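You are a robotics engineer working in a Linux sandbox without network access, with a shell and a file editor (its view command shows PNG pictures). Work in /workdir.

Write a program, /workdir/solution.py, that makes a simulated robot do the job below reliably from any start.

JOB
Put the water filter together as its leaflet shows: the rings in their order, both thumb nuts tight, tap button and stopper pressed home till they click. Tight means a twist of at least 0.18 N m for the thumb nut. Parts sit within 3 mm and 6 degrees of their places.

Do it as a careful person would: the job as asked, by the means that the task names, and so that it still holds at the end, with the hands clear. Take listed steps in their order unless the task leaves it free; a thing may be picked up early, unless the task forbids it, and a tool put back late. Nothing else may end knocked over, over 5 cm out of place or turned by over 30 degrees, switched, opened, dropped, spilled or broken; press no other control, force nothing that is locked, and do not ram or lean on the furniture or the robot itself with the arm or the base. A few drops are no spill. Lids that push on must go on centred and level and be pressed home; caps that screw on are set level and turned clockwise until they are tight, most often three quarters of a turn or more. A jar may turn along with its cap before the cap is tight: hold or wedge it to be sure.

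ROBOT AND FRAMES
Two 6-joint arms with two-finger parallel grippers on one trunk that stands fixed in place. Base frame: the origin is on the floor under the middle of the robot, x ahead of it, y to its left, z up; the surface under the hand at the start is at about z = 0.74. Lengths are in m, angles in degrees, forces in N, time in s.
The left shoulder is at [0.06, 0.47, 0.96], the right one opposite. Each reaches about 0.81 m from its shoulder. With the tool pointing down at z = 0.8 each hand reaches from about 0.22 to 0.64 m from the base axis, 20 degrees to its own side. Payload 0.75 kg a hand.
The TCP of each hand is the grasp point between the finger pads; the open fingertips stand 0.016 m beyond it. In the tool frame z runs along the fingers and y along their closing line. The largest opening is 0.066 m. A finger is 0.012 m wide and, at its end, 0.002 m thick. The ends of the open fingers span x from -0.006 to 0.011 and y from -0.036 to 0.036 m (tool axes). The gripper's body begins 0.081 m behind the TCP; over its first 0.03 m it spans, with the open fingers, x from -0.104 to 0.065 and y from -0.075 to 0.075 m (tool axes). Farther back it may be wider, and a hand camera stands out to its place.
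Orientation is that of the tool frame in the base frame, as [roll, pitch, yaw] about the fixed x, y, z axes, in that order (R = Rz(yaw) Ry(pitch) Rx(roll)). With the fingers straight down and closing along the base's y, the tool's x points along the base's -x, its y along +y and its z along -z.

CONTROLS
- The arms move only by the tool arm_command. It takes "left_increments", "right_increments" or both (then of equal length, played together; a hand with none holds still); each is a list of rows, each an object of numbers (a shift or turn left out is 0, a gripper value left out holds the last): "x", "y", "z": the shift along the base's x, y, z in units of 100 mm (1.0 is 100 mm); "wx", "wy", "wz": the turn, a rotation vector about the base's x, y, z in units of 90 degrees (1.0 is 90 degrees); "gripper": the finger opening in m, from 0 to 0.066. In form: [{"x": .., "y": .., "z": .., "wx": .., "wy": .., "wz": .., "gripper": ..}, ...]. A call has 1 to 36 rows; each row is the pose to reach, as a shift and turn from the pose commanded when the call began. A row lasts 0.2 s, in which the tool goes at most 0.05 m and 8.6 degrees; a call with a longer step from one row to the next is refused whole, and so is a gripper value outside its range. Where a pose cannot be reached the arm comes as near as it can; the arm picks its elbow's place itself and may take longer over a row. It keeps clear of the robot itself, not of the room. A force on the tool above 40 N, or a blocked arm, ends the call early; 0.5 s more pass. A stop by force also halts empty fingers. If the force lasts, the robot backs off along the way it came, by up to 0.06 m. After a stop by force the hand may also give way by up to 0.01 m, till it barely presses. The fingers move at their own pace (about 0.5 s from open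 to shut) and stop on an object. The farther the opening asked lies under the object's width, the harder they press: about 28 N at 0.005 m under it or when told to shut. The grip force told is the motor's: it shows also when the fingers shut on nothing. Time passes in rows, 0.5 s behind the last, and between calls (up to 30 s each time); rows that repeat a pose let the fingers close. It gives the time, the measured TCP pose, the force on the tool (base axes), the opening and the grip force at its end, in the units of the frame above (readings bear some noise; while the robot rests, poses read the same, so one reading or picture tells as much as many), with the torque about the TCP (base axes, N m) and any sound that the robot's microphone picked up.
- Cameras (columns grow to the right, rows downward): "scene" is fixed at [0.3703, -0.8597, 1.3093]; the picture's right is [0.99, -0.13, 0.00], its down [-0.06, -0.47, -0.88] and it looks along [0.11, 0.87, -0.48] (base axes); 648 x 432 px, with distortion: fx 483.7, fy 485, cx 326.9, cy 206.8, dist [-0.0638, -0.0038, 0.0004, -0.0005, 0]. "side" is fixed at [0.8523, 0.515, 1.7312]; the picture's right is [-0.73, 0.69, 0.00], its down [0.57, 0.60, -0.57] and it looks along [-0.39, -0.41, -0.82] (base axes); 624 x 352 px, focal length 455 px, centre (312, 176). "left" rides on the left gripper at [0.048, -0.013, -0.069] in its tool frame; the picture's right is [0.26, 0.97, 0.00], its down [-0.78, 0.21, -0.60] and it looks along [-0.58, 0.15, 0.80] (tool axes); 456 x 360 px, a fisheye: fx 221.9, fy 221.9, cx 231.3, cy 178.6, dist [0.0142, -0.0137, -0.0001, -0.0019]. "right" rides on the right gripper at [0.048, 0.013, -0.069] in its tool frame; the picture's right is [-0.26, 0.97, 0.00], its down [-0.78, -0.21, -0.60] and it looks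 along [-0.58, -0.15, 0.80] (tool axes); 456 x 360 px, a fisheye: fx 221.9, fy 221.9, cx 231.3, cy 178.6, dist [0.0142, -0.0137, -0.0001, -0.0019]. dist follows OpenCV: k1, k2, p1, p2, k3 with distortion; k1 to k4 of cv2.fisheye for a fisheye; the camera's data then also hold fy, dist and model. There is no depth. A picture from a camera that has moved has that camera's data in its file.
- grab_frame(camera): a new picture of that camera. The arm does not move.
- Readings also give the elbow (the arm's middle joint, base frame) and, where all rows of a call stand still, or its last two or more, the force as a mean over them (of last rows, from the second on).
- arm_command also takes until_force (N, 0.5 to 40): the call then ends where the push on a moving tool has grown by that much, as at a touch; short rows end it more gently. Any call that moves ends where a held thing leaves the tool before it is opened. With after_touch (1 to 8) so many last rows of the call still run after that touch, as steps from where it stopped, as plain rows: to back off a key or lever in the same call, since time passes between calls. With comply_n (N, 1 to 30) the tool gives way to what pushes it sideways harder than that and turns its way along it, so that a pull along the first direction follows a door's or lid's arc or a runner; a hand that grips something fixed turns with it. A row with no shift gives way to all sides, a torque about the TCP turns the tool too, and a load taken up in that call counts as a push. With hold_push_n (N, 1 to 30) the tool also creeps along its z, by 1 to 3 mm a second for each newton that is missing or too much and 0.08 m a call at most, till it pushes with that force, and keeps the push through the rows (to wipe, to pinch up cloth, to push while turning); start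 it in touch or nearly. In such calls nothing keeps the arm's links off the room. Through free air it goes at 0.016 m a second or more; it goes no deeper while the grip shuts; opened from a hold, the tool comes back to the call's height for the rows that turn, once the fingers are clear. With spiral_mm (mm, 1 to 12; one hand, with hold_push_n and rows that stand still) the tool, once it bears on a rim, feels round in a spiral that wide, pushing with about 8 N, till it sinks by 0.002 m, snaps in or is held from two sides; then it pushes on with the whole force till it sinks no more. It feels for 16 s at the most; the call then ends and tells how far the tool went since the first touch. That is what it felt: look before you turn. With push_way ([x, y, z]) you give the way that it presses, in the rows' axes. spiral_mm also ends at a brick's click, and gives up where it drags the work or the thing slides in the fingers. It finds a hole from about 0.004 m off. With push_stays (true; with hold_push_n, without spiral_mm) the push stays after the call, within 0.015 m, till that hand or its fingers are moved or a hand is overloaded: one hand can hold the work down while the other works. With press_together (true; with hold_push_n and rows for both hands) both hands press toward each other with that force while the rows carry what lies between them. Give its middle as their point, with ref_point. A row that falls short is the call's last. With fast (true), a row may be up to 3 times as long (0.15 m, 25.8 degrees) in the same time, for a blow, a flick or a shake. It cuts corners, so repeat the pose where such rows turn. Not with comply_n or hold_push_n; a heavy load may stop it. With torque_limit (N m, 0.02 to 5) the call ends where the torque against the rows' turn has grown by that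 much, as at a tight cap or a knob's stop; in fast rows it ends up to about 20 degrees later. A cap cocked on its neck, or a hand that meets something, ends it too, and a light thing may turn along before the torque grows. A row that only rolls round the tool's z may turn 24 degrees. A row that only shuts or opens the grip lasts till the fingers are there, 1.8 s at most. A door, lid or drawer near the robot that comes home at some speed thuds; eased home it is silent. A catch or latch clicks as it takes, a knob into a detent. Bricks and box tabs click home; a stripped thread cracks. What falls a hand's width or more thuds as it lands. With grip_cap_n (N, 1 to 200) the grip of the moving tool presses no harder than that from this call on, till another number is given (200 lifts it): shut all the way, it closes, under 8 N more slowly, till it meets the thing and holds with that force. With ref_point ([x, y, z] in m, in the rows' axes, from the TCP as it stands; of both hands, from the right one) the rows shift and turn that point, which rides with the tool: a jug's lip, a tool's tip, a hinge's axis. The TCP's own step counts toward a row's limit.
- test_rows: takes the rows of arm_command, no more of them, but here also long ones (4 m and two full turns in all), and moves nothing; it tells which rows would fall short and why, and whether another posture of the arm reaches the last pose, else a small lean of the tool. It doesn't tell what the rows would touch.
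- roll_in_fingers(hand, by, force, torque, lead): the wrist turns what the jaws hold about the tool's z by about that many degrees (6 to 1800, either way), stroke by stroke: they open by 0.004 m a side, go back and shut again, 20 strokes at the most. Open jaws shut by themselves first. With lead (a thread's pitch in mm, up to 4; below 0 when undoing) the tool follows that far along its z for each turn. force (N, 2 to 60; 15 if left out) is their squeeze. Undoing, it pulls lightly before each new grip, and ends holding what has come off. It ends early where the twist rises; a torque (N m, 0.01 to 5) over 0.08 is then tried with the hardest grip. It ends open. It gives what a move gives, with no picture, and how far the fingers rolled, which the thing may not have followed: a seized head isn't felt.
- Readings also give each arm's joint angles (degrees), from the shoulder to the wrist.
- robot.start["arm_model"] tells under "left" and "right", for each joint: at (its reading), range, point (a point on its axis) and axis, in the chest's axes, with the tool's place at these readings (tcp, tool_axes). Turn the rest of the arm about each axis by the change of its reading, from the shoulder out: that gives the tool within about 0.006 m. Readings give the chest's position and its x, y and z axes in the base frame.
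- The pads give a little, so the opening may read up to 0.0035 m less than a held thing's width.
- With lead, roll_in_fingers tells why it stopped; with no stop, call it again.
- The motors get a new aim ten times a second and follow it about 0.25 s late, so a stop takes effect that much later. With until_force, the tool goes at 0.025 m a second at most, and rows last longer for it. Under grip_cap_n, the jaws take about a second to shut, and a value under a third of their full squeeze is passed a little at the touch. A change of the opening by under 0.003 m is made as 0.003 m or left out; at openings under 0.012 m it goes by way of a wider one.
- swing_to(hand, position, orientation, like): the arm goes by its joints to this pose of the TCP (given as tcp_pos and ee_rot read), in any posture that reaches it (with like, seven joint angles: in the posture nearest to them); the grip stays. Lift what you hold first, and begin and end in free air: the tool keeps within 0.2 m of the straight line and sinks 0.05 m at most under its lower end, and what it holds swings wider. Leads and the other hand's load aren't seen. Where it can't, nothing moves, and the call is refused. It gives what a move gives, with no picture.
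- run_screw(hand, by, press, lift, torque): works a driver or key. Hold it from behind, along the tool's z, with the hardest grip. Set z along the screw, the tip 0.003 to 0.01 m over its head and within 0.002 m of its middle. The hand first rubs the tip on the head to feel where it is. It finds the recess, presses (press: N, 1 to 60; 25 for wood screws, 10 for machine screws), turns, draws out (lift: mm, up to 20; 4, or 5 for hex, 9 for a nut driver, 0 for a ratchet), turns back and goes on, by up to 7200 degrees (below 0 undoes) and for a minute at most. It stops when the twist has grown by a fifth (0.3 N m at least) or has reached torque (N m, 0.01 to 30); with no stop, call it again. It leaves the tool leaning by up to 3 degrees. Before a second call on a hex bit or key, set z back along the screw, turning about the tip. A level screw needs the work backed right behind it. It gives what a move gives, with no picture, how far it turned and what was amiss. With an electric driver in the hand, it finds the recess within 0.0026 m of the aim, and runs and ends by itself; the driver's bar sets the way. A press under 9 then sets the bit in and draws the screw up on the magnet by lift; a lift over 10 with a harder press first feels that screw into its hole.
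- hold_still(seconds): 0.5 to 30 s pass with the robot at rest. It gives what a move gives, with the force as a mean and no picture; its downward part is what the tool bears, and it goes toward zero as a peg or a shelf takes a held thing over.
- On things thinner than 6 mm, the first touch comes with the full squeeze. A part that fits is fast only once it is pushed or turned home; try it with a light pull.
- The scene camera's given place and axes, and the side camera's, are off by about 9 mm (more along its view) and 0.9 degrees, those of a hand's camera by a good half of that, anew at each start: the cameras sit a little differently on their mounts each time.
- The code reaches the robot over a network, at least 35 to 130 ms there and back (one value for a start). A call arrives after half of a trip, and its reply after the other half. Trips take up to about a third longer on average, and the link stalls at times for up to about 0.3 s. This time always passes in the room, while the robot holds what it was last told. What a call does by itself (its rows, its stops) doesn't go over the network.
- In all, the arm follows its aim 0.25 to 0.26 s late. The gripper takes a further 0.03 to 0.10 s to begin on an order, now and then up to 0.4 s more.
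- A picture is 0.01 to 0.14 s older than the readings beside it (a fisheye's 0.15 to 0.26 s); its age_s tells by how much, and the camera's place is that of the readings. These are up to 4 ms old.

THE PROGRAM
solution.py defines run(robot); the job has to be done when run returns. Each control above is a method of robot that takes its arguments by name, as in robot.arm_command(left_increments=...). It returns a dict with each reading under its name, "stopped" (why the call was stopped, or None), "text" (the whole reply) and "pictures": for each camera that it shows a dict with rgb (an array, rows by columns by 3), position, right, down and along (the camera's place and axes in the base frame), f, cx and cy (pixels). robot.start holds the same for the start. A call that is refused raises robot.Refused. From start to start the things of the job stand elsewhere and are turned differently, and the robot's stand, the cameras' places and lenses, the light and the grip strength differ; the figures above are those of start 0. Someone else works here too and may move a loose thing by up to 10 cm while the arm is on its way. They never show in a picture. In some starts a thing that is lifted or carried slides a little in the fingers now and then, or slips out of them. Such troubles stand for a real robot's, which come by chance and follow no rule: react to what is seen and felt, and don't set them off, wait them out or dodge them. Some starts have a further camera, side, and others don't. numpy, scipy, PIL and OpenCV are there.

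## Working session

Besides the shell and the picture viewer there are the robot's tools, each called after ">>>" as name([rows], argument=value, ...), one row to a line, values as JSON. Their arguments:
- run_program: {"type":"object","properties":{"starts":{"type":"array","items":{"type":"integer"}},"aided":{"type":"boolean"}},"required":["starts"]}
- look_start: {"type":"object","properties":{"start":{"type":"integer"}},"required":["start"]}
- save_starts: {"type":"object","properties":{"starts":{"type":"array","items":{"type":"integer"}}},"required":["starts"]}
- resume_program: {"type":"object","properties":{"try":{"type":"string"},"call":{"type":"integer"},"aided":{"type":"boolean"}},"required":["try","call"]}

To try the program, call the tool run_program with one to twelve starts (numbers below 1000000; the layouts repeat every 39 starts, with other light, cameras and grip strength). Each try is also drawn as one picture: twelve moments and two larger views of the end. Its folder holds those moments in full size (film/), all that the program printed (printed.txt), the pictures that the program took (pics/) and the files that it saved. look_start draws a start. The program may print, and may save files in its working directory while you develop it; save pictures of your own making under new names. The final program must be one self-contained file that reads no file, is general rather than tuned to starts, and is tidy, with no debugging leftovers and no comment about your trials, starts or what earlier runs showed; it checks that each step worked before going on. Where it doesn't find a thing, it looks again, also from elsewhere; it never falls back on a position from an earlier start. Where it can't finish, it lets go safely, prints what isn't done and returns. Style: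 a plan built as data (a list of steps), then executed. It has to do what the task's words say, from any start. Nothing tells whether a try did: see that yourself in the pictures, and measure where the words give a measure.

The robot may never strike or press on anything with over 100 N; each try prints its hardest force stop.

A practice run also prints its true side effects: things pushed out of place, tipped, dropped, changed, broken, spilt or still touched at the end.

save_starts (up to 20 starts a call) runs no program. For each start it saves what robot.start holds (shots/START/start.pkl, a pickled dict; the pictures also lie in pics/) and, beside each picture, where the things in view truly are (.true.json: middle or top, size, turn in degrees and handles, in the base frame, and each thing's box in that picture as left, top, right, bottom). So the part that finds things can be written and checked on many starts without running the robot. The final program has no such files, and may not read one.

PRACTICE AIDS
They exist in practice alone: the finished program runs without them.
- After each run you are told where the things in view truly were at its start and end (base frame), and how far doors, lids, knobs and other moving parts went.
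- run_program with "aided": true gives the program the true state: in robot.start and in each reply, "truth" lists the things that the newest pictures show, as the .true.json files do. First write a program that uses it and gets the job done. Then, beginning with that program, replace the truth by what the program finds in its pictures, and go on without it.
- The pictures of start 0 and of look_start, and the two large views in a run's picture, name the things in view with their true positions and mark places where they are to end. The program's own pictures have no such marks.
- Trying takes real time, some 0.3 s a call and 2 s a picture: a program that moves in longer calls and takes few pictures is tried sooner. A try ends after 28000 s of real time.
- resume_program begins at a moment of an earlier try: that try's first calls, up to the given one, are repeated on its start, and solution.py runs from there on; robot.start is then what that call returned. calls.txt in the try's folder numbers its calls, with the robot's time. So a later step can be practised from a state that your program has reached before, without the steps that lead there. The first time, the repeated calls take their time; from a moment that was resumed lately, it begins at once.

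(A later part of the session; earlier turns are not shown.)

>>> run_program(starts=[79,88,113,53,54,55,57,58,60,66,70,71], aided=true)

```text
start 79: the program ran to its end; ended at 2491 s after 1303 calls; force stops 0; side effects: none; picture: runs/044_start79/film.png
truly, at the start (base frame, m): filter base middle [0.495, -0.024, 0.861], turned -90.0 degrees; rubber seat middle [0.317, 0.068, 0.756], turned 24.0 degrees; mineral ring middle [0.353, 0.199, 0.761], turned -85.0 degrees; upper tank middle [0.626, 0.286, 0.804], turned 75.0 degrees; carbon ring middle [0.478, 0.402, 0.761], turned -177.0 degrees; ceramic candle middle [0.433, 0.121, 0.783], turned -90.0 degrees; rubber seat middle [0.355, -0.386, 0.756], turned -90.0 degrees; mineral ring middle [0.285, -0.307, 0.749], turned 17.0 degrees; carbon ring middle [0.33, -0.232, 0.761], turned -57.0 degrees; sand ring middle [0.326, 0.328, 0.761], turned -176.0 degrees; sand ring middle [0.33, 0.0, 0.761], turned 73.0 degrees; ceramic candle middle [0.417, -0.235, 0.783], turned 26.0 degrees; tank lid middle [0.557, -0.422, 0.769], turned 97.0 degrees; thumb nut middle [0.319, 0.393, 0.76], turned -109.0 degrees; thumb nut middle [0.504, -0.262, 0.76], turned -61.0 degrees; filler stopper middle [0.56, -0.169, 0.764], turned -1.0 degrees
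truly, at the end (base frame, m): filter base middle [0.494, -0.024, 0.861], turned -89.0 degrees; rubber seat middle [0.513, 0.015, 0.889], turned 95.0 degrees; mineral ring middle [0.513, 0.015, 0.903], turned -160.0 degrees; upper tank middle [0.514, -0.023, 0.937], turned -7.0 degrees; carbon ring middle [0.513, 0.015, 0.921], turned 75.0 degrees; ceramic candle middle [0.513, 0.015, 0.925], turned -151.0 degrees; rubber seat middle [0.515, -0.062, 0.889], turned -147.0 degrees; mineral ring middle [0.515, -0.062, 0.903], turned 90.0 degrees; carbon ring middle [0.515, -0.063, 0.921], turned 28.0 degrees; sand ring middle [0.513, 0.015, 0.939], turned -116.0 degrees; sand ring middle [0.515, -0.063, 0.939], turned 95.0 degrees; ceramic candle middle [0.515, -0.062, 0.925], turned 98.0 degrees; tank lid middle [0.515, -0.023, 0.999], turned -156.0 degrees; thumb nut middle [0.513, 0.016, 0.964], turned -154.0 degrees; thumb nut middle [0.515, -0.062, 0.964], turned -80.0 degrees; filler stopper middle [0.515, -0.023, 1.018], turned -26.0 degrees
The filter is put together.

start 88: the program ran to its end; ended at 2514 s after 1319 calls; force stops 0; side effects: none; picture: runs/044_start88/film.png
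truly, at the start (base frame, m): filter base middle [0.425, 0.051, 0.861], turned -88.0 degrees; rubber seat middle [0.247, 0.144, 0.756], turned -163.0 degrees; mineral ring middle [0.218, 0.473, 0.759], turned 119.0 degrees; upper tank middle [0.572, 0.316, 0.803], turned -132.0 degrees; carbon ring middle [0.309, 0.311, 0.761], turned -154.0 degrees; ceramic candle middle [0.359, 0.194, 0.783], turned -88.0 degrees; rubber seat middle [0.326, -0.277, 0.756], turned 51.0 degrees; mineral ring middle [0.291, -0.386, 0.761], turned -104.0 degrees; carbon ring middle [0.24, -0.194, 0.758], turned -57.0 degrees; sand ring middle [0.303, 0.444, 0.761], turned -66.0 degrees; sand ring middle [0.274, -0.026, 0.761], turned -154.0 degrees; ceramic candle middle [0.537, -0.083, 0.783], turned -126.0 degrees; tank lid middle [0.521, -0.26, 0.769], turned 83.0 degrees; thumb nut middle [0.382, 0.458, 0.76], turned -142.0 degrees; thumb nut middle [0.366, -0.408, 0.754], turned 11.0 degrees; filler stopper middle [0.581, 0.122, 0.753], turned -63.0 degrees
truly, at the end (base frame, m): filter base middle [0.416, 0.057, 0.861], turned -86.0 degrees; rubber seat middle [0.432, 0.097, 0.889], turned -65.0 degrees; mineral ring middle [0.432, 0.097, 0.903], turned -143.0 degrees; upper tank middle [0.436, 0.058, 0.937], turned -156.0 degrees; carbon ring middle [0.432, 0.097, 0.921], turned 87.0 degrees; ceramic candle middle [0.433, 0.097, 0.925], turned -111.0 degrees; rubber seat middle [0.438, 0.019, 0.889], turned -15.0 degrees; mineral ring middle [0.438, 0.019, 0.903], turned -150.0 degrees; sand ring middle [0.432, 0.097, 0.939], turned 140.0 degrees; ceramic candle middle [0.439, 0.02, 0.925], turned -164.0 degrees; tank lid middle [0.436, 0.058, 0.999], turned 61.0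 degrees; thumb nut middle [0.432, 0.097, 0.964], turned 16.0 degrees; thumb nut middle [0.438, 0.02, 0.964], turned 70.0 degrees; filler stopper middle [0.436, 0.058, 1.018], turned -38.0 degrees; tap button middle [0.32, 0.05, 0.823], turned 13.0 degrees; kitchen cloth middle [0.437, -0.711, 0.763], its own corners [[0.406, -0.807, 0.746], [0.479, -0.779, 0.741], [0.449, -0.631, 0.741], [0.33, -0.682, 0.741]], 24% lying open
The filter is put together.

start 113: the program ran to its end; ended at 2229 s after 1175 calls; force stops 0; side effects: none; picture: runs/044_start113/film.png
truly, at the start (base frame, m): filter base middle [0.406, 0.003, 0.861], turned -89.0 degrees; rubber seat middle [0.452, 0.14, 0.756], turned 92.0 degrees; mineral ring middle [0.214, -0.059, 0.758], turned 85.0 degrees; upper tank middle [0.537, 0.304, 0.804], turned -131.0 degrees; carbon ring middle [0.257, 0.425, 0.761], turned 20.0 degrees; ceramic candle middle [0.246, 0.185, 0.783], turned -53.0 degrees; rubber seat middle [0.23, -0.33, 0.756], turned 168.0 degrees; mineral ring middle [0.214, -0.262, 0.757], turned 94.0 degrees; carbon ring middle [0.234, -0.447, 0.758], turned -168.0 degrees; sand ring middle [0.246, 0.35, 0.761], turned -59.0 degrees; sand ring middle [0.226, -0.127, 0.761], turned -130.0 degrees; ceramic candle middle [0.437, -0.139, 0.783], turned 111.0 degrees; tank lid middle [0.476, -0.353, 0.769], turned -5.0 degrees; thumb nut middle [0.325, 0.46, 0.748], turned 31.0 degrees; thumb nut middle [0.294, -0.389, 0.76], turned 8.0 degrees; filler stopper middle [0.569, -0.18, 0.757], turned 40.0 degrees
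truly, at the end (base frame, m): filter base middle [0.409, 0.001, 0.861], turned -90.0 degrees; rubber seat middle [0.428, 0.04, 0.889], turned 104.0 degrees; mineral ring middle [0.428, 0.04, 0.903], turned -66.0 degrees; upper tank middle [0.429, 0.001, 0.937], turned 148.0 degrees; carbon ring middle [0.428, 0.04, 0.921], turned -125.0 degrees; ceramic candle middle [0.428, 0.04, 0.925], turned -111.0 degrees; rubber seat middle [0.429, -0.037, 0.889], turned 60.0 degrees; mineral ring middle [0.428, -0.037, 0.903], turned -100.0 degrees; carbon ring middle [0.428, -0.037, 0.921], turned 22.0 degrees; sand ring middle [0.428, 0.04, 0.939], turned 26.0 degrees; sand ring middle [0.428, -0.037, 0.939], turned 124.0 degrees; ceramic candle middle [0.429, -0.037, 0.925], turned 100.0 degrees; tank lid middle [0.429, 0.001, 0.999], turned 90.0 degrees; thumb nut middle [0.428, 0.04, 0.964], turned 168.0 degrees; thumb nut middle [0.428, -0.038, 0.964], turned 54.0 degrees; filler stopper middle [0.429, 0.001, 1.018], turned 52.0 degrees
The filter is put together.

start 53: the program ran to its end; ended at 2559 s after 1308 calls; force stops 0; side effects: none; picture: runs/044_start53/film.png
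truly, at the start (base frame, m): filter base middle [0.462, -0.053, 0.861], turned -91.0 degrees; rubber seat middle [0.4, 0.082, 0.756], turned 165.0 degrees; mineral ring middle [0.365, 0.167, 0.761], turned -30.0 degrees; upper tank middle [0.539, 0.253, 0.804], turned 58.0 degrees; carbon ring middle [0.503, 0.072, 0.761], turned -168.0 degrees; ceramic candle middle [0.397, -0.188, 0.783], turned 77.0 degrees; rubber seat middle [0.266, -0.399, 0.754], turned 57.0 degrees; mineral ring middle [0.266, -0.313, 0.758], turned 111.0 degrees; carbon ring middle [0.324, -0.202, 0.761], turned -12.0 degrees; sand ring middle [0.319, 0.333, 0.761], turned 38.0 degrees; sand ring middle [0.469, -0.19, 0.761], turned -165.0 degrees; ceramic candle middle [0.287, -0.104, 0.783], turned -115.0 degrees; tank lid middle [0.543, -0.392, 0.769], turned -123.0 degrees; thumb nut middle [0.325, 0.401, 0.751], turned 90.0 degrees; thumb nut middle [0.364, -0.31, 0.76], turned 133.0 degrees; filler stopper middle [0.62, -0.214, 0.753], turned -88.0 degrees
truly, at the end (base frame, m): filter base middle [0.46, -0.054, 0.861], turned -93.0 degrees; rubber seat middle [0.482, -0.016, 0.889], turned 97.0 degrees; mineral ring middle [0.482, -0.017, 0.903], turned -106.0 degrees; upper tank middle [0.48, -0.055, 0.937], turned -35.0 degrees; carbon ring middle [0.481, -0.017, 0.921], turned -151.0 degrees; ceramic candle middle [0.478, -0.094, 0.925], turned 27.0 degrees; rubber seat middle [0.477, -0.095, 0.889], turned -66.0 degrees; mineral ring middle [0.478, -0.094, 0.903], turned -47.0 degrees; carbon ring middle [0.478, -0.094, 0.921], turned 70.0 degrees; sand ring middle [0.481, -0.017, 0.939], turned -73.0 degrees; ceramic candle middle [0.483, -0.017, 0.925], turned -130.0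 degrees; tank lid middle [0.481, -0.055, 0.999], turned -29.0 degrees; thumb nut middle [0.482, -0.017, 0.964], turned -136.0 degrees; thumb nut middle [0.478, -0.094, 0.964], turned -31.0 degrees; filler stopper middle [0.481, -0.055, 1.018], turned -41.0 degrees; tap button middle [0.364, -0.049, 0.823], turned -148.0 degrees
The filter is put together.

start 54: the program ran to its end; ended at 2470 s after 1282 calls; force stops 0; side effects: none; picture: runs/044_start54/film.png
truly, at the start (base frame, m): filter base middle [0.46, -0.035, 0.861], turned -90.0 degrees; rubber seat middle [0.272, 0.028, 0.756], turned -172.0 degrees; mineral ring middle [0.472, 0.216, 0.761], turned 48.0 degrees; upper tank middle [0.529, 0.366, 0.804], turned -180.0 degrees; carbon ring middle [0.567, 0.179, 0.761], turned 38.0 degrees; ceramic candle middle [0.399, 0.11, 0.783], turned -90.0 degrees; rubber seat middle [0.363, -0.272, 0.756], turned 92.0 degrees; mineral ring middle [0.472, -0.175, 0.761], turned 35.0 degrees; carbon ring middle [0.282, -0.304, 0.761], turned -106.0 degrees; sand ring middle [0.262, 0.129, 0.756], turned 35.0 degrees; sand ring middle [0.344, -0.171, 0.761], turned -135.0 degrees; ceramic candle middle [0.277, -0.084, 0.783], turned 178.0 degrees; tank lid middle [0.528, -0.347, 0.769], turned 15.0 degrees; thumb nut middle [0.376, 0.332, 0.76], turned 152.0 degrees; thumb nut middle [0.329, -0.492, 0.748], turned 109.0 degrees; filler stopper middle [0.618, -0.077, 0.753], turned 70.0 degrees
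truly, at the end (base frame, m): filter base middle [0.414, -0.04, 0.861], turned -91.0 degrees; rubber seat middle [0.434, -0.002, 0.889], turned -67.0 degrees; mineral ring middle [0.434, -0.002, 0.903], turned -38.0 degrees; upper tank middle [0.434, -0.04, 0.937], turned 74.0 degrees; carbon ring middle [0.434, -0.001, 0.921], turned 1.0 degrees; ceramic candle middle [0.433, -0.079, 0.925], turned -168.0 degrees; rubber seat middle [0.433, -0.079, 0.889], turned 115.0 degrees; sand ring middle [0.434, -0.001, 0.939], turned 165.0 degrees; sand ring middle [0.433, -0.079, 0.939], turned -88.0 degrees; ceramic candle middle [0.434, -0.002, 0.925], turned 164.0 degrees; tank lid middle [0.434, -0.04, 0.999], turned 87.0 degrees; thumb nut middle [0.434, -0.001, 0.964], turned -32.0 degrees; thumb nut middle [0.433, -0.079, 0.964], turned -15.0 degrees; filler stopper middle [0.434, -0.04, 1.018], turned 70.0 degrees; tap button middle [0.317, -0.038, 0.823], turned -174.0 degrees
The filter is put together.

start 55: the program ran to its end; ended at 2209 s after 1138 calls; force stops 0; side effects: none; picture: runs/044_start55/film.png
truly, at the start (base frame, m): filter base middle [0.409, 0.071, 0.861], turned -89.0 degrees; rubber seat middle [0.229, 0.05, 0.756], turned -82.0 degrees; mineral ring middle [0.337, 0.476, 0.761], turned 166.0 degrees; upper tank middle [0.557, 0.352, 0.804], turned -74.0 degrees; carbon ring middle [0.268, 0.489, 0.761], turned -66.0 degrees; ceramic candle middle [0.346, 0.215, 0.783], turned -89.0 degrees; rubber seat middle [0.444, -0.363, 0.756], turned -104.0 degrees; mineral ring middle [0.215, -0.289, 0.756], turned 150.0 degrees; carbon ring middle [0.349, -0.386, 0.756], turned -38.0 degrees; sand ring middle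 [0.288, 0.333, 0.761], turned 164.0 degrees; sand ring middle [0.257, 0.23, 0.761], turned 150.0 degrees; ceramic candle middle [0.35, -0.075, 0.783], turned -89.0 degrees; tank lid middle [0.452, -0.209, 0.769], turned -89.0 degrees; thumb nut middle [0.419, 0.523, 0.751], turned 84.0 degrees; thumb nut middle [0.261, -0.345, 0.76], turned 7.0 degrees; filler stopper middle [0.314, -0.205, 0.764], turned 44.0 degrees
truly, at the end (base frame, m): filter base middle [0.408, 0.073, 0.861], turned -89.0 degrees; rubber seat middle [0.427, 0.112, 0.889], turned 39.0 degrees; mineral ring middle [0.427, 0.112, 0.903], turned 119.0 degrees; upper tank middle [0.428, 0.073, 0.937], turned -121.0 degrees; carbon ring middle [0.428, 0.112, 0.921], turned -29.0 degrees; ceramic candle middle [0.428, 0.112, 0.925], turned -110.0 degrees; rubber seat middle [0.428, 0.035, 0.889], turned 7.0 degrees; mineral ring middle [0.428, 0.035, 0.903], turned -22.0 degrees; carbon ring middle [0.429, 0.034, 0.921], turned 105.0 degrees; sand ring middle [0.427, 0.112, 0.939], turned 144.0 degrees; sand ring middle [0.429, 0.034, 0.939], turned -101.0 degrees; ceramic candle middle [0.428, 0.034, 0.925], turned -126.0 degrees; tank lid middle [0.429, 0.073, 0.999], turned 4.0 degrees; thumb nut middle [0.428, 0.034, 0.964], turned -150.0 degrees; filler stopper middle [0.429, 0.073, 1.018], turned -28.0 degrees; tap button middle [0.312, 0.071, 0.823], turned 121.0 degrees
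The filter is put together.

start 57: the program ran to its end; ended at 2208 s after 1165 calls; force stops 0; side effects: none; picture: runs/044_start57/film.png
truly, at the start (base frame, m): filter base middle [0.46, -0.115, 0.861], turned -88.0 degrees; rubber seat middle [0.29, -0.128, 0.756], turned 116.0 degrees; mineral ring middle [0.263, 0.081, 0.759], turned 121.0 degrees; upper tank middle [0.571, 0.154, 0.804], turned -177.0 degrees; carbon ring middle [0.45, 0.324, 0.761], turned 167.0 degrees; ceramic candle middle [0.354, 0.061, 0.783], turned 14.0 degrees; rubber seat middle [0.286, -0.495, 0.756], turned -125.0 degrees; mineral ring middle [0.377, -0.577, 0.755], turned 109.0 degrees; carbon ring middle [0.4, -0.441, 0.761], turned 73.0 degrees; sand ring middle [0.316, 0.278, 0.761], turned -5.0 degrees; sand ring middle [0.264, -0.034, 0.758], turned -154.0 degrees; ceramic candle middle [0.398, -0.28, 0.783], turned 77.0 degrees; tank lid middle [0.547, -0.393, 0.769], turned -179.0 degrees; thumb nut middle [0.356, 0.142, 0.76], turned -165.0 degrees; thumb nut middle [0.523, -0.535, 0.76], turned 157.0 degrees; filler stopper middle [0.571, -0.236, 0.764], turned -171.0 degrees
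truly, at the end (base frame, m): filter base middle [0.459, -0.12, 0.861], turned -91.0 degrees; rubber seat middle [0.479, -0.081, 0.889], turned 162.0 degrees; mineral ring middle [0.479, -0.081, 0.903], turned -13.0 degrees; upper tank middle [0.479, -0.12, 0.937], turned -179.0 degrees; carbon ring middle [0.479, -0.081, 0.921], turned 55.0 degrees; ceramic candle middle [0.479, -0.082, 0.925], turned -13.0 degrees; rubber seat middle [0.478, -0.159, 0.889], turned -67.0 degrees; mineral ring middle [0.478, -0.159, 0.903], turned -149.0 degrees; carbon ring middle [0.478, -0.159, 0.921], turned 108.0 degrees; sand ring middle [0.479, -0.081, 0.939], turned -105.0 degrees; sand ring middle [0.478, -0.159, 0.939], turned 69.0 degrees; ceramic candle middle [0.478, -0.159, 0.925], turned 74.0 degrees; tank lid middle [0.479, -0.12, 0.999], turned -156.0 degrees; thumb nut middle [0.478, -0.159, 0.964], turned 122.0 degrees; filler stopper middle [0.479, -0.12, 1.018], turned 152.0 degrees; tap button middle [0.363, -0.118, 0.823], turned -111.0 degrees
The filter is put together.

start 58: the program ran to its end; ended at 2273 s after 1170 calls; force stops 0; side effects: none; picture: runs/044_start58/film.png
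truly, at the start (base frame, m): filter base middle [0.412, 0.072, 0.861], turned -89.0 degrees; rubber seat middle [0.22, 0.224, 0.755], turned 10.0 degrees; mineral ring middle [0.304, 0.246, 0.761], turned 129.0 degrees; upper tank middle [0.446, 0.353, 0.804], turned -89.0 degrees; carbon ring middle [0.431, 0.512, 0.761], turned 51.0 degrees; ceramic candle middle [0.252, 0.033, 0.783], turned 132.0 degrees; rubber seat middle [0.277, -0.292, 0.756], turned -89.0 degrees; mineral ring middle [0.303, -0.221, 0.761], turned 49.0 degrees; carbon ring middle [0.221, -0.057, 0.758], turned -83.0 degrees; sand ring middle [0.24, 0.356, 0.761], turned -130.0 degrees; sand ring middle [0.27, 0.106, 0.761], turned 177.0 degrees; ceramic candle middle [0.384, -0.354, 0.783], turned 130.0 degrees; tank lid middle [0.457, -0.207, 0.769], turned -89.0 degrees; thumb nut middle [0.306, 0.52, 0.753], turned -56.0 degrees; thumb nut middle [0.275, -0.355, 0.76], turned -151.0 degrees; filler stopper middle [0.5, -0.076, 0.764], turned 55.0 degrees
truly, at the end (base frame, m): filter base middle [0.408, 0.078, 0.861], turned -87.0 degrees; rubber seat middle [0.425, 0.118, 0.889], turned 111.0 degrees; mineral ring middle [0.425, 0.118, 0.903], turned 119.0 degrees; upper tank middle [0.427, 0.078, 0.937], turned -146.0 degrees; carbon ring middle [0.425, 0.118, 0.921], turned -43.0 degrees; ceramic candle middle [0.425, 0.117, 0.925], turned 145.0 degrees; rubber seat middle [0.43, 0.041, 0.889], turned -158.0 degrees; mineral ring middle [0.43, 0.041, 0.903], turned -31.0 degrees; carbon ring middle [0.429, 0.04, 0.921], turned 142.0 degrees; sand ring middle [0.425, 0.118, 0.939], turned -20.0 degrees; sand ring middle [0.429, 0.04, 0.939], turned -156.0 degrees; ceramic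 candle middle [0.43, 0.041, 0.925], turned -119.0 degrees; tank lid middle [0.428, 0.078, 0.999], turned 8.0 degrees; thumb nut middle [0.425, 0.118, 0.964], turned 92.0 degrees; thumb nut middle [0.43, 0.04, 0.964], turned 83.0 degrees; filler stopper middle [0.428, 0.078, 1.018], turned 31.0 degrees
The filter is put together.

start 60: the program ran to its end; ended at 2557 s after 1343 calls; force stops 0; side effects: none; picture: runs/044_start60/film.png
truly, at the start (base frame, m): filter base middle [0.471, -0.018, 0.861], turned -86.0 degrees; rubber seat middle [0.274, 0.039, 0.754], turned -118.0 degrees; mineral ring middle [0.364, 0.301, 0.761], turned -167.0 degrees; upper tank middle [0.55, 0.351, 0.804], turned 158.0 degrees; carbon ring middle [0.291, 0.167, 0.761], turned -66.0 degrees; ceramic candle middle [0.479, 0.143, 0.783], turned -58.0 degrees; rubber seat middle [0.298, -0.425, 0.753], turned 112.0 degrees; mineral ring middle [0.333, -0.293, 0.761], turned -164.0 degrees; carbon ring middle [0.331, -0.144, 0.761], turned 5.0 degrees; sand ring middle [0.286, 0.35, 0.761], turned -132.0 degrees; sand ring middle [0.298, -0.069, 0.761], turned 14.0 degrees; ceramic candle middle [0.481, -0.167, 0.783], turned 57.0 degrees; tank lid middle [0.537, -0.304, 0.769], turned 3.0 degrees; thumb nut middle [0.39, 0.19, 0.76], turned -41.0 degrees; thumb nut middle [0.508, -0.446, 0.76], turned -101.0 degrees; filler stopper middle [0.603, -0.154, 0.764], turned 24.0 degrees
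truly, at the end (base frame, m): filter base middle [0.472, -0.019, 0.861], turned -86.0 degrees; rubber seat middle [0.488, 0.021, 0.889], turned -25.0 degrees; mineral ring middle [0.488, 0.021, 0.903], turned 85.0 degrees; upper tank middle [0.491, -0.017, 0.937], turned 51.0 degrees; carbon ring middle [0.489, 0.021, 0.921], turned 18.0 degrees; ceramic candle middle [0.489, 0.021, 0.925], turned -21.0 degrees; rubber seat middle [0.493, -0.057, 0.889], turned 1.0 degrees; mineral ring middle [0.493, -0.056, 0.903], turned -57.0 degrees; carbon ring middle [0.493, -0.056, 0.921], turned 76.0 degrees; sand ring middle [0.489, 0.021, 0.939], turned -72.0 degrees; sand ring middle [0.493, -0.056, 0.939], turned 60.0 degrees; ceramic candle middle [0.494, -0.056, 0.925], turned 33.0 degrees; tank lid middle [0.492, -0.017, 0.999], turned 86.0 degrees; thumb nut middle [0.489, 0.022, 0.964], turned -55.0 degrees; thumb nut middle [0.493, -0.056, 0.964], turned -68.0 degrees; filler stopper middle [0.492, -0.017, 1.018], turned 13.0 degrees
The filter is put together.

start 66: the program ran to its end; ended at 2472 s after 1286 calls; force stops 0; side effects: none; picture: runs/044_start66/film.png
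truly, at the start (base frame, m): filter base middle [0.396, 0.064, 0.861], turned -91.0 degrees; rubber seat middle [0.425, 0.205, 0.756], turned -92.0 degrees; mineral ring middle [0.236, 0.485, 0.761], turned 114.0 degrees; upper tank middle [0.521, 0.369, 0.804], turned -107.0 degrees; carbon ring middle [0.304, 0.506, 0.761], turned 30.0 degrees; ceramic candle middle [0.338, 0.211, 0.783], turned -91.0 degrees; rubber seat middle [0.249, -0.348, 0.756], turned 72.0 degrees; mineral ring middle [0.211, -0.188, 0.761], turned 130.0 degrees; carbon ring middle [0.25, 0.125, 0.761], turned 69.0 degrees; sand ring middle [0.289, 0.402, 0.761], turned 31.0 degrees; sand ring middle [0.21, -0.068, 0.761], turned -112.0 degrees; ceramic candle middle [0.322, -0.09, 0.783], turned -33.0 degrees; tank lid middle [0.482, -0.246, 0.769], turned -111.0 degrees; thumb nut middle [0.384, 0.484, 0.76], turned -177.0 degrees; thumb nut middle [0.27, -0.275, 0.76], turned 33.0 degrees; filler stopper middle [0.292, -0.185, 0.764], turned 171.0 degrees
truly, at the end (base frame, m): filter base middle [0.393, 0.067, 0.861], turned -91.0 degrees; rubber seat middle [0.414, 0.105, 0.889], turned -30.0 degrees; mineral ring middle [0.413, 0.106, 0.903], turned 151.0 degrees; upper tank middle [0.413, 0.066, 0.937], turned -120.0 degrees; carbon ring middle [0.413, 0.106, 0.921], turned -30.0 degrees; ceramic candle middle [0.414, 0.105, 0.925], turned -19.0 degrees; rubber seat middle [0.411, 0.027, 0.889], turned 12.0 degrees; mineral ring middle [0.412, 0.028, 0.903], turned 23.0 degrees; carbon ring middle [0.412, 0.028, 0.921], turned 118.0 degrees; sand ring middle [0.413, 0.106, 0.939], turned -3.0 degrees; sand ring middle [0.412, 0.028, 0.939], turned 9.0 degrees; ceramic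 candle middle [0.412, 0.028, 0.925], turned -43.0 degrees; tank lid middle [0.414, 0.066, 0.999], turned -15.0 degrees; thumb nut middle [0.412, 0.027, 0.964], turned -111.0 degrees; filler stopper middle [0.414, 0.066, 1.018], turned 98.0 degrees; tap button middle [0.297, 0.069, 0.823], turned 169.0 degrees
The filter is put together.

start 70: the program ran to its end; ended at 2704 s after 1409 calls; force stops 0; side effects: none; picture: runs/044_start70/film.png
truly, at the start (base frame, m): filter base middle [0.54, -0.031, 0.861], turned -88.0 degrees; rubber seat middle [0.657, 0.202, 0.756], turned 55.0 degrees; mineral ring middle [0.389, 0.388, 0.761], turned -66.0 degrees; upper tank middle [0.535, 0.42, 0.803], turned 86.0 degrees; carbon ring middle [0.416, 0.254, 0.761], turned 13.0 degrees; ceramic candle middle [0.365, -0.073, 0.783], turned -139.0 degrees; rubber seat middle [0.446, -0.474, 0.756], turned -123.0 degrees; mineral ring middle [0.389, -0.347, 0.761], turned 149.0 degrees; carbon ring middle [0.404, -0.246, 0.761], turned -175.0 degrees; sand ring middle [0.397, 0.325, 0.761], turned -179.0 degrees; sand ring middle [0.544, 0.114, 0.761], turned -69.0 degrees; ceramic candle middle [0.485, -0.178, 0.783], turned -88.0 degrees; tank lid middle [0.552, -0.316, 0.769], turned -84.0 degrees; thumb nut middle [0.328, 0.3, 0.751], turned -140.0 degrees; thumb nut middle [0.568, -0.45, 0.76], turned -101.0 degrees; filler stopper middle [0.559, -0.18, 0.764], turned -76.0 degrees
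truly, at the end (base frame, m): filter base middle [0.538, -0.028, 0.861], turned -88.0 degrees; rubber seat middle [0.556, 0.011, 0.889], turned 7.0 degrees; mineral ring middle [0.556, 0.011, 0.903], turned -163.0 degrees; upper tank middle [0.558, -0.028, 0.937], turned -44.0 degrees; carbon ring middle [0.557, 0.011, 0.921], turned -59.0 degrees; ceramic candle middle [0.556, 0.01, 0.925], turned -150.0 degrees; rubber seat middle [0.559, -0.067, 0.889], turned 7.0 degrees; mineral ring middle [0.559, -0.066, 0.903], turned -116.0 degrees; carbon ring middle [0.559, -0.066, 0.921], turned -92.0 degrees; sand ring middle [0.556, 0.011, 0.939], turned 63.0 degrees; ceramic candle middle [0.56, -0.067, 0.925], turned -136.0 degrees; tank lid middle [0.558, -0.028, 0.999], turned -4.0 degrees; thumb nut middle [0.556, 0.011, 0.964], turned -145.0 degrees; thumb nut middle [0.559, -0.067, 0.964], turned 124.0 degrees; filler stopper middle [0.558, -0.028, 1.018], turned -113.0 degrees; tap button middle [0.442, -0.032, 0.823], turned 62.0 degrees
The filter is put together.

start 71: the program ran to its end; ended at 2362 s after 1190 calls; force stops 0; side effects: none; picture: runs/044_start71/film.png
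truly, at the start (base frame, m): filter base middle [0.487, 0.064, 0.861], turned -94.0 degrees; rubber seat middle [0.305, 0.189, 0.755], turned 1.0 degrees; mineral ring middle [0.322, 0.269, 0.761], turned -73.0 degrees; upper tank middle [0.576, 0.403, 0.804], turned 9.0 degrees; carbon ring middle [0.606, 0.253, 0.761], turned 74.0 degrees; ceramic candle middle [0.438, 0.213, 0.783], turned -94.0 degrees; rubber seat middle [0.284, -0.062, 0.754], turned 160.0 degrees; mineral ring middle [0.359, -0.242, 0.761], turned 74.0 degrees; carbon ring middle [0.466, -0.396, 0.755], turned -117.0 degrees; sand ring middle [0.369, 0.358, 0.761], turned 161.0 degrees; sand ring middle [0.313, 0.044, 0.761], turned -31.0 degrees; ceramic candle middle [0.368, -0.109, 0.783], turned -112.0 degrees; tank lid middle [0.506, -0.218, 0.769], turned -94.0 degrees; thumb nut middle [0.399, 0.282, 0.76], turned -131.0 degrees; thumb nut middle [0.339, -0.361, 0.76], turned 178.0 degrees; filler stopper middle [0.518, -0.072, 0.764], turned 157.0 degrees
truly, at the end (base frame, m): filter base middle [0.485, 0.067, 0.861], turned -95.0 degrees; rubber seat middle [0.508, 0.104, 0.889], turned 153.0 degrees; mineral ring middle [0.508, 0.104, 0.903], turned 11.0 degrees; upper tank middle [0.505, 0.065, 0.937], turned 33.0 degrees; carbon ring middle [0.508, 0.104, 0.921], turned -11.0 degrees; ceramic candle middle [0.508, 0.104, 0.925], turned -47.0 degrees; rubber seat middle [0.501, 0.027, 0.889], turned -78.0 degrees; mineral ring middle [0.501, 0.028, 0.903], turned 14.0 degrees; carbon ring middle [0.501, 0.028, 0.921], turned -15.0 degrees; sand ring middle [0.508, 0.104, 0.939], turned -127.0 degrees; sand ring middle [0.501, 0.028, 0.939], turned -78.0 degrees; ceramic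 candle middle [0.501, 0.027, 0.925], turned -84.0 degrees; tank lid middle [0.505, 0.065, 0.999], turned -21.0 degrees; thumb nut middle [0.508, 0.105, 0.964], turned -154.0 degrees; thumb nut middle [0.501, 0.027, 0.964], turned 3.0 degrees; filler stopper middle [0.505, 0.065, 1.018], turned 137.0 degrees
The filter is put together.
```

```bash
cd /workdir; rm -rf src_044; cp -r src src_044; python summ.py 044; grep -h "!!" runs/044_start*/out.txt | grep -v -E "snap|torque" | head
```

```text
044_start113 t:thum@734 s14 T s T s T s B | t:thum-@877 s14 T s T s B | f:lid@1057 B L. || last p:fill cpu 145.51
044_start53 prepare@71 F S | f:btn@95 S ? L. | f:cera-@626 L... L.. | t:thum@808 s14 T s T s T s B | t:thum-@954 s19 T s T s B | f:lid@1168 B L... || last p:fill cpu 179.92
044_start54 prepare@72 F D F S B S | f:mine@333 ? L.. | t:thum@824 s9 T s T s B | t:thum-@946 s18 T s T s B | f:lid@1153 B L. || last p:fill cpu 170.08
044_start55 f:carb-@384 B L. | t:thum@716 s15 T s T s B | t:thum-@859 s9 T s T s | f:lid@1014 B L. || last p:fill cpu 144.33
044_start57 t:thum@700 s9 T s T s B | t:thum-@823 s15 T s T s | f:uppe@955 S L.. | f:lid@1039 B L.. || last p:fill cpu 155.12
044_start58 t:thum@735 s15 T s T s B | t:thum-@877 s9 T s T s B | f:lid@1048 B L. || last p:fill cpu 156.56
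044_start60 f:btn@72 S L.. L. B L... L.. L. | f:rubb@249 B L. | f:sand-@600 ? L. | t:thum@826 s16 T s T s B | t:thum-@979 s19 T s T s B | f:lid@1214 B L. || last p:fill cpu 171.34
044_start66 f:btn@71 L.. L... B L. | f:cera@596 L. L. | f:cera-@667 ? L.. | t:thum@831 s15 T s T s B | t:thum-@975 s9 T s T s B | f:lid@1162 B L. || last p:fill cpu 153.99
044_start70 f:sand-@468 B L.. | f:thum@638 B L... | f:thum-@712 L... B L.. | t:thum@808 s20 T s T s T s B | t:thum-@971 s24 T s T s T s B | f:lid@1281 B L. || last p:fill cpu 153.4
044_start71 f:carb@313 ? L... | t:thum@707 s20 T s T s B | t:thum-@867 s16 T s T s | f:lid@1044 B L. || last p:fill cpu 141.52
044_start79 prepare@69 F S | f:rubb@160 X(rubber seat is no longer where it was) B ? L.. | f:sand@500 L.... | t:thum@791 s19 T s T s B | t:thum-@961 s10 T s6 T s6 T s T s T s B | f:lid@1182 B L. || last p:fill cpu 156.67
044_start88 f:carb@336 L..... | f:cera@548 !(  7 (right hand): the held thing left the tool; th) X(right arm was stopped: stopped in row ) B L. | f:thum-@717 ? L. | t:thum@769 s18 T s T s B | t:thum-@936 s10 X(fingers missed thumb nut) B T s T s | f:lid@1192 B L.. || last p:fill cpu 160.68
    !! 565 None stopped in row 7 (right hand): the held thing left the tool; the commanded pose is now the measured one
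```

```bash
cd /workdir; grep -n -B10 -A24 "held thing left" runs/044_start88/out.txt | cut -c1-170 | head -40; echo ...; grep -n -B9 -A14 "fingers missed" runs/044_start88/out.txt | cut -c1-170; echo; awk '/tighten a thumb nut -39/{f=1} /fit the upper/{f=0} f' runs/044_start79/out.txt | cut -c1-170
```

```text
148-    =see_in_hand  [ 3.2  0.1 12. ] ax[-12.   0.] a0.84 op39.0 
149-  =lower 0.0002282  
150-  =check  1 miss[ 0.6 -0.6  0. ] a0.72 true[0.1, -7.2, -0.7]t0 
151-fit [548 905s] fit a ceramic candle 39
152-  search [548 905s] 
153-  rec 0.6393 ceramic candle[539.9, -74.5, 783.4]t0
154-  =inspect ceramic candle[539.9, -74.5, 783.4]t0 from ceramic candle[540.0, -74.3, 783.1]t0 true[-2.9, -8.5, -0.4]t0 
155-  =plan_move right lean30 c0.4 ->FINAL  
156-  pick [553 922s] ceramic candle[539.9, -74.5, 783.4]t0 right lean30 c0.4 ->FINAL
157-    =close_in -0.001028 aside[-0.1 -1. ] 
158:    !! 565 None stopped in row 7 (right hand): the held thing left the tool; the commanded pose is now the measured one
159:    XX pick Stopped the right arm was stopped: stopped in row 7 (right hand): the held thing left the tool; the commanded pose is now the measured one
160-recover [566 944s] 
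161-find_base_again [569 948s] 
162-  =measure_base  True [444.2  58.9] -176.9 a0.54 
163-fit [585 1000s] fit a ceramic candle 39
164-  search [585 1000s] 
165-  rec 0.6283 ceramic candle[543.9, -83.1, 783.5]t0
166-  =inspect ceramic candle[543.9, -83.1, 783.5]t0 from ceramic candle[544.0, -82.6, 783.2]t0 true[-2.9, -7.9, -0.5]t0 
167-  =plan_move right lean36 c0.6 ->FINAL  
168-  pick [597 1038s] ceramic candle[543.9, -83.1, 783.5]t0 right lean36 c0.6 ->FINAL
169-    =close_in 5.429e-05 aside[-1.1  0. ] 
170-    =see_in_hand  [10.  -0.1 20.9] ax[-36.4  -0. ] a1.18 op53.1 
171-  =see_in_hand  [10.1 -0.1 21.3] ax[-36.9   0. ] a1.20 op53.1 
172-  =base_stands  True a0.72 
173-  line_up [613 1068s] right fit a ceramic candle 39
174-    =close_in -0.0008944 aside[ 0.3 -0.4] 
175-    =see_in_hand  [10.1 -0.1 21.3] ax[-36.9   0. ] a1.21 op53.1 
176-  =lower 0.0008608  
177-  =check  1 miss[1.5 0.7 0. ] a1.16 true[-0.8, -7.7, -0.5]t1 
178-fit [636 1096s] fit a ceramic candle -39
179-  search [636 1096s] 
180-  rec 0.5379 ceramic candle[357.2, 199.4, 783.4]t0
181-  =inspect ceramic candle[357.2, 199.4, 783.4]t0 from ceramic candle[356.9, 199.1, 783.2]t0 true[1.8, -5.4, -0.4]t0 
182-  =plan_move left lean6 c0.3 ->FINAL  
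183-  pick [641 1112s] ceramic candle[357.2, 199.4, 783.4]t0 left lean6 c0.3 ->FINAL
...
258-  =stroke   59/59 [439.4  98.  971.8] a0.76 off[0.7 1.  5.6] M0.13 true[0.44, 0.091, 0.971] yaw-128.0 
259-  =stroke   59/59 [438.4  99.6 970.6] a0.77 off[-0.3  1.1  7.6] M0.14 true[0.439, 0.093, 0.97] yaw-2.0 
260-  =stroke   59/59 [437.2 100.2 970.1] a0.77 off[1.3 1.3 6.7] M0.12 true[0.438, 0.093, 0.969] yaw124.0 
261-  =stroke   59/59 [437.1 101.  968.3] a0.76 off[0.8 0.2 7.6] M0.08 true[0.438, 0.094, 0.968] yaw-111.0 
262-  =stroke   59/59 [437.  101.4 967.1] a0.76 off[-0.   0.3  7.2] M0.08 true[0.438, 0.094, 0.967] yaw12.0 
263-  =stroke   59/59 [437.  101.7 966. ] a0.74 off[0.7 0.3 6.1] M0.07 true[0.438, 0.094, 0.967] yaw133.0 
264-  =stroke   59/59 [436.4 101.  967.1] a0.75 off[-0.4  1.1  1.7] M-0.01 true[0.437, 0.094, 0.966] yaw-96.0 
265-  =stroke   59/59 [436.3 100.9 965.9] a0.75 off[0.8 1.3 4.7] M0.11 true[0.437, 0.094, 0.965] yaw31.0 
266-  =stroke   59/59 [435.6 101.8 965.4] a0.77 off[10.1  8.5  2.8] M0.18 true[0.437, 0.095, 0.964] yaw155.0 
267:  XX stroke Trouble the fingers missed the thumb nut
268-recover [1040 1993s] 
269-find_base_again [1043 1997s] 
270-  =measure_base  False [443.3  59.1] -176.4 a0.21 
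271-  =measure_base  True [435.4  65.1] -175.5 a0.48 
272-  =measure_base  True [435.2  65.7] -175.3 a0.42 
273-tighten [1123 2182s] tighten a thumb nut -39
274-  =plan_stroke left  240deg lean0 
275-  =close_in -0.001384 aside[ 0.3 -0.3] 
276-  !! 1140 None stopped in row 3 (left hand): the torque grew by the amount asked; the commanded pose is now the measured one
277-  =stroke   0/59 [431.5 105.2 963.7] a0.72 off[1.6 1.4 2.2] M-0.2 true[0.432, 0.097, 0.964] yaw17.0 
278-  !! 1145 None stopped in row 3 (left hand): the torque grew by the amount asked; the commanded pose is now the measured one
279-  =stroke   0/59 [431.7 104.5 964.1] a0.72 off[-0.7  1.  -0.2] M-0.24 true[0.432, 0.097, 0.964] yaw17.0 
280-  =check  1 miss[ 0.1 -0.5  0. ] a0.67 true[-0.0, -7.1, -0.2]t0 
281-fit [1151 2226s] fit the upper tank 0

tighten [961 1748s] tighten a thumb nut -39
  =plan_stroke left  104deg lean42 
  =close_in 0.0009035 aside[0.6 1.3] 
  =stroke   25/25 [513.7  11.9 971.5] a0.79 off[-0.3  0.4  1.3] M0.18 true[0.514, 0.013, 0.971] yaw-63.0 
  =stroke   25/25 [514.   12.  971.1] a0.27 off[0.1 0.5 1.3] M0.11 true[0.513, 0.013, 0.971] yaw-162.0 
  =stroke   25/25 [513.3  12.1 970.9] a0.21 off[-0.  -0.9  1.9] M0.17 true[0.513, 0.013, 0.971] yaw105.0 
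  =stroke   25/25 [513.9  11.7 970.5] a0.26 off[ 0.8 -0.5  1.2] M0.23 true[0.513, 0.013, 0.97] yaw8.0 
  =stroke   25/25 [513.7  12.2 970.1] a0.19 off[ 0.5 -0.1 -2.3] M0.12 true[0.514, 0.013, 0.97] yaw-93.0 
  =stroke   25/25 [513.9  12.2 970. ] a0.38 off[-0.4  1.6  2.9] M0.16 true[0.514, 0.013, 0.97] yaw165.0 
  =stroke   25/25 [513.6  12.8 969.4] a0.23 off[0.  1.3 3.4] M0.22 true[0.513, 0.014, 0.969] yaw65.0 
  =stroke   25/25 [513.4  12.8 969.4] a0.59 off[ 0.2 -0.6  2.7] M0.21 true[0.513, 0.014, 0.969] yaw-29.0 
  =stroke   25/25 [513.7  13.1 969. ] a0.23 off[ 0.7 -0.1  2. ] M0.29 true[0.513, 0.014, 0.969] yaw-126.0 
  =stroke   25/25 [513.4  13.5 968.8] a0.29 off[-0.1 -1.   2. ] M0.11 true[0.513, 0.014, 0.968] yaw135.0 
  !! 1035 None stopped in row 27 (left hand): the torque grew by the amount asked; the commanded pose is now the measured one
  =stroke   24/25 [513.6  13.5 968.1] a0.26 off[ 0.2 -0.3  1.1] M0.03 true[0.513, 0.014, 0.968] yaw34.0 
  =stroke   25/25 [513.   13.7 967.9] a0.28 off[1.5 0.2 1. ] M0.23 true[0.513, 0.015, 0.968] yaw-69.0 
  =stroke   25/25 [513.2  14.2 967.3] a0.27 off[ 0.8 -0.8  2.2] M0.23 true[0.513, 0.015, 0.967] yaw-165.0 
  =stroke   25/25 [512.7  14.1 967.4] a0.55 off[ 0.9 -1.1  3.2] M0.15 true[0.513, 0.015, 0.967] yaw98.0 
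  =stroke   25/25 [512.8  14.2 966.7] a0.29 off[1.1 2.4 1.8] M0.25 true[0.513, 0.015, 0.967] yaw-1.0 
  =stroke   25/25 [512.8  14.4 966.3] a0.33 off[1.2 1.  0.6] M0.21 true[0.513, 0.015, 0.966] yaw-103.0 
  !! 1071 None stopped in row 27 (left hand): the torque grew by the amount asked; the commanded pose is now the measured one
  =stroke   24/25 [512.6  14.8 966.1] a0.30 off[0.2 0.7 2.9] M0.07 true[0.513, 0.016, 0.966] yaw156.0 
  =stroke   25/25 [512.7  14.9 966. ] a0.71 off[0.6 0.2 1.5] M0.21 true[0.513, 0.016, 0.966] yaw60.0 
  =stroke   25/25 [512.8  14.7 965.3] a0.33 off[0.9 0.4 2.8] M0.16 true[0.513, 0.016, 0.965] yaw-38.0 
  =stroke   25/25 [512.3  15.  965.1] a0.26 off[ 0.5 -0.4  2.4] M0.24 true[0.512, 0.016, 0.965] yaw-138.0 
  =stroke   25/25 [512.3  14.9 964.9] a0.28 off[0.1 0.7 2.6] M0.27 true[0.512, 0.016, 0.965] yaw120.0 
  =stroke   25/25 [512.7  14.5 964.6] a0.24 off[1.4 0.2 1.7] M0.3 true[0.513, 0.016, 0.964] yaw20.0 
  !! 1107 None stopped in row 15 (left hand): the torque grew by the amount asked; the commanded pose is now the measured one
  =stroke   13/25 [513.3  14.4 964.4] a0.31 off[1.  0.9 0.2] M-0.56 true[0.513, 0.016, 0.964] yaw-75.0 
  !! 1113 None stopped in row 15 (left hand): the torque grew by the amount asked; the commanded pose is now the measured one
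  =stroke   12/25 [513.1  14.6 964.2] a0.30 off[-1.4  3.   2.6] M-0.17 true[0.513, 0.016, 0.964] yaw-120.0 
  !! 1119 None stopped in row 3 (left hand): the torque grew by the amount asked; the commanded pose is now the measured one
  =stroke   0/25 [513.2  14.3 964.4] a0.32 off[0.2 2.6 2.8] M-0.22 true[0.513, 0.015, 0.964] yaw-154.0 
  find_base_again [1125 2167s] 
    =measure_base  True [514.1 -23.8] -178.7 a0.43 
  =check  1 miss[-0.1  0.5  0. ] a0.77 true[-0.0, 0.4, 0.3]t0 
```

```bash
cd /workdir; cat y4.py; python y4.py 044 | cut -c1-220
```

```text
from dev import *
import re
for d in sorted(sum((glob.glob(f'runs/{a}*') for a in sys.argv[1:]),[])):
    R=Run(d); txt=open(d+'/out.txt').read()
    for m in re.finditer(r'tighten \[(\d+) \d+s\] tighten a thumb nut (\S+)\n\s+=plan_stroke (\w+)\s+(\d+)deg lean(\d+)(.*?)(?=\n\S)',txt,re.S):
        a,h=int(m[1]),m[3]; nxt=re.match(r'\n\w+ \[(\d+)',txt[m.end():]); b=int(nxt[1]) if nxt else len(R.log); R.set(a); c=R.cals[h]
        Q=[np.degrees(c.read_angles(pose(r[h+'_tcp_pos'],eul(r[h+'_ee_rot'])))) for n,k,r in R.log[a:b] if 'torque_limit' in k]
        tr=np.array([eval(x) for x in re.findall(r'=stroke.*true(\[.*?\])',m[6])]); off=np.array([list(map(float,x.split())) for x in re.findall(r'off\[(.*?)\]',m[6])])
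        if len(tr): print(d[5:],m[2],h,m[4],'lean',m[5],'n',len(tr),'elbow',np.min(Q,0)[2].round(),np.max(Q,0)[2].round(),'sh',np.max(Q,0)[1].round(),'moved',((tr[-1]-tr[0])[:2]*1e3).round(),'before tight',((tr[max(len(tr)-4,0)]-tr[0])[:2]*1e3).round(),'off',norm(off[:,:2],axis=1).mean().round(1),off[:,2].mean().round(1))
044_start113 39 right 160 lean 18 n 17 elbow 32.0 64.0 sh 47.0 moved [ 1. -3.] before tight [ 1. -2.] off 1.1 2.0
044_start113 -39 left 156 lean 24 n 16 elbow 35.0 71.0 sh 47.0 moved [0. 1.] before tight [0. 1.] off 1.7 1.3
044_start53 39 right 160 lean 18 n 17 elbow 33.0 64.0 sh 47.0 moved [-1. -3.] before tight [ 0. -1.] off 0.8 1.7
044_start53 -39 right 120 lean 36 n 21 elbow 30.0 70.0 sh 51.0 moved [-2.  0.] before tight [-2.  0.] off 1.4 2.1
044_start54 39 right 240 lean 0 n 11 elbow 36.0 44.0 sh 44.0 moved [ 2. -2.] before tight [ 1. -1.] off 0.8 1.0
044_start54 -39 right 128 lean 30 n 20 elbow 34.0 68.0 sh 48.0 moved [-3.  0.] before tight [-2.  0.] off 2.1 0.1
044_start55 39 left 152 lean 18 n 17 elbow 32.0 62.0 sh 47.0 moved [-2.  0.] before tight [-2.  0.] off 1.1 1.5
044_start55 -39 left 240 lean 0 n 11 elbow 54.0 60.0 sh 34.0 moved [0. 1.] before tight [0. 1.] off 0.9 3.0
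044_start57 39 right 240 lean 0 n 11 elbow 51.0 55.0 sh 36.0 moved [-1. -3.] before tight [ 0. -3.] off 1.6 1.8
044_start57 -39 right 152 lean 18 n 17 elbow 29.0 62.0 sh 49.0 moved [ 0. -1.] before tight [ 0. -1.] off 1.3 1.6
044_start58 39 left 148 lean 18 n 17 elbow 34.0 61.0 sh 46.0 moved [-1.  0.] before tight [-1.  0.] off 1.3 2.0
044_start58 -39 left 240 lean 0 n 11 elbow 54.0 62.0 sh 34.0 moved [-4.  6.] before tight [-3.  5.] off 1.0 3.5
044_start60 39 right 132 lean 30 n 18 elbow 33.0 69.0 sh 49.0 moved [ 1. -3.] before tight [ 1. -2.] off 1.3 1.4
044_start60 -39 left 120 lean 36 n 21 elbow 34.0 70.0 sh 49.0 moved [-1.  2.] before tight [-1.  2.] off 1.2 0.7
044_start66 39 left 148 lean 18 n 17 elbow 34.0 61.0 sh 47.0 moved [-1.  0.] before tight [-1.  0.] off 1.4 0.6
044_start66 -39 left 240 lean 0 n 11 elbow 54.0 59.0 sh 34.0 moved [-3.  2.] before tight [-2.  1.] off 1.6 3.2
044_start70 39 right 112 lean 42 n 23 elbow 33.0 72.0 sh 51.0 moved [ 1. -6.] before tight [ 0. -3.] off 1.4 0.9
044_start70 -39 left 92 lean 48 n 27 elbow 31.0 67.0 sh 54.0 moved [-2.  9.] before tight [ 0. 10.] off 1.4 0.7
044_start71 39 left 116 lean 42 n 22 elbow 39.0 71.0 sh 48.0 moved [-2.  2.] before tight [-3.  2.] off 1.0 1.4
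044_start71 -39 left 144 lean 24 n 18 elbow 36.0 67.0 sh 47.0 moved [0. 1.] before tight [0. 0.] off 1.4 0.4
044_start79 39 right 120 lean 30 n 21 elbow 35.0 66.0 sh 48.0 moved [ 0. -3.] before tight [-1. -2.] off 1.0 0.7
044_start79 -39 left 104 lean 42 n 25 elbow 36.0 70.0 sh 50.0 moved [-1.  2.] before tight [-1.  3.] off 1.2 1.8
044_start88 39 left 128 lean 24 n 20 elbow 30.0 63.0 sh 49.0 moved [-2.  0.] before tight [-1.  1.] off 1.3 0.9
044_start88 -39 left 240 lean 0 n 10 elbow 44.0 51.0 sh 40.0 moved [-4.  4.] before tight [-3.  3.] off 2.3 5.3
044_start88 -39 left 240 lean 0 n 2 elbow 55.0 55.0 sh 35.0 moved [0. 0.] before tight [0. 0.] off 1.7 1.0
```

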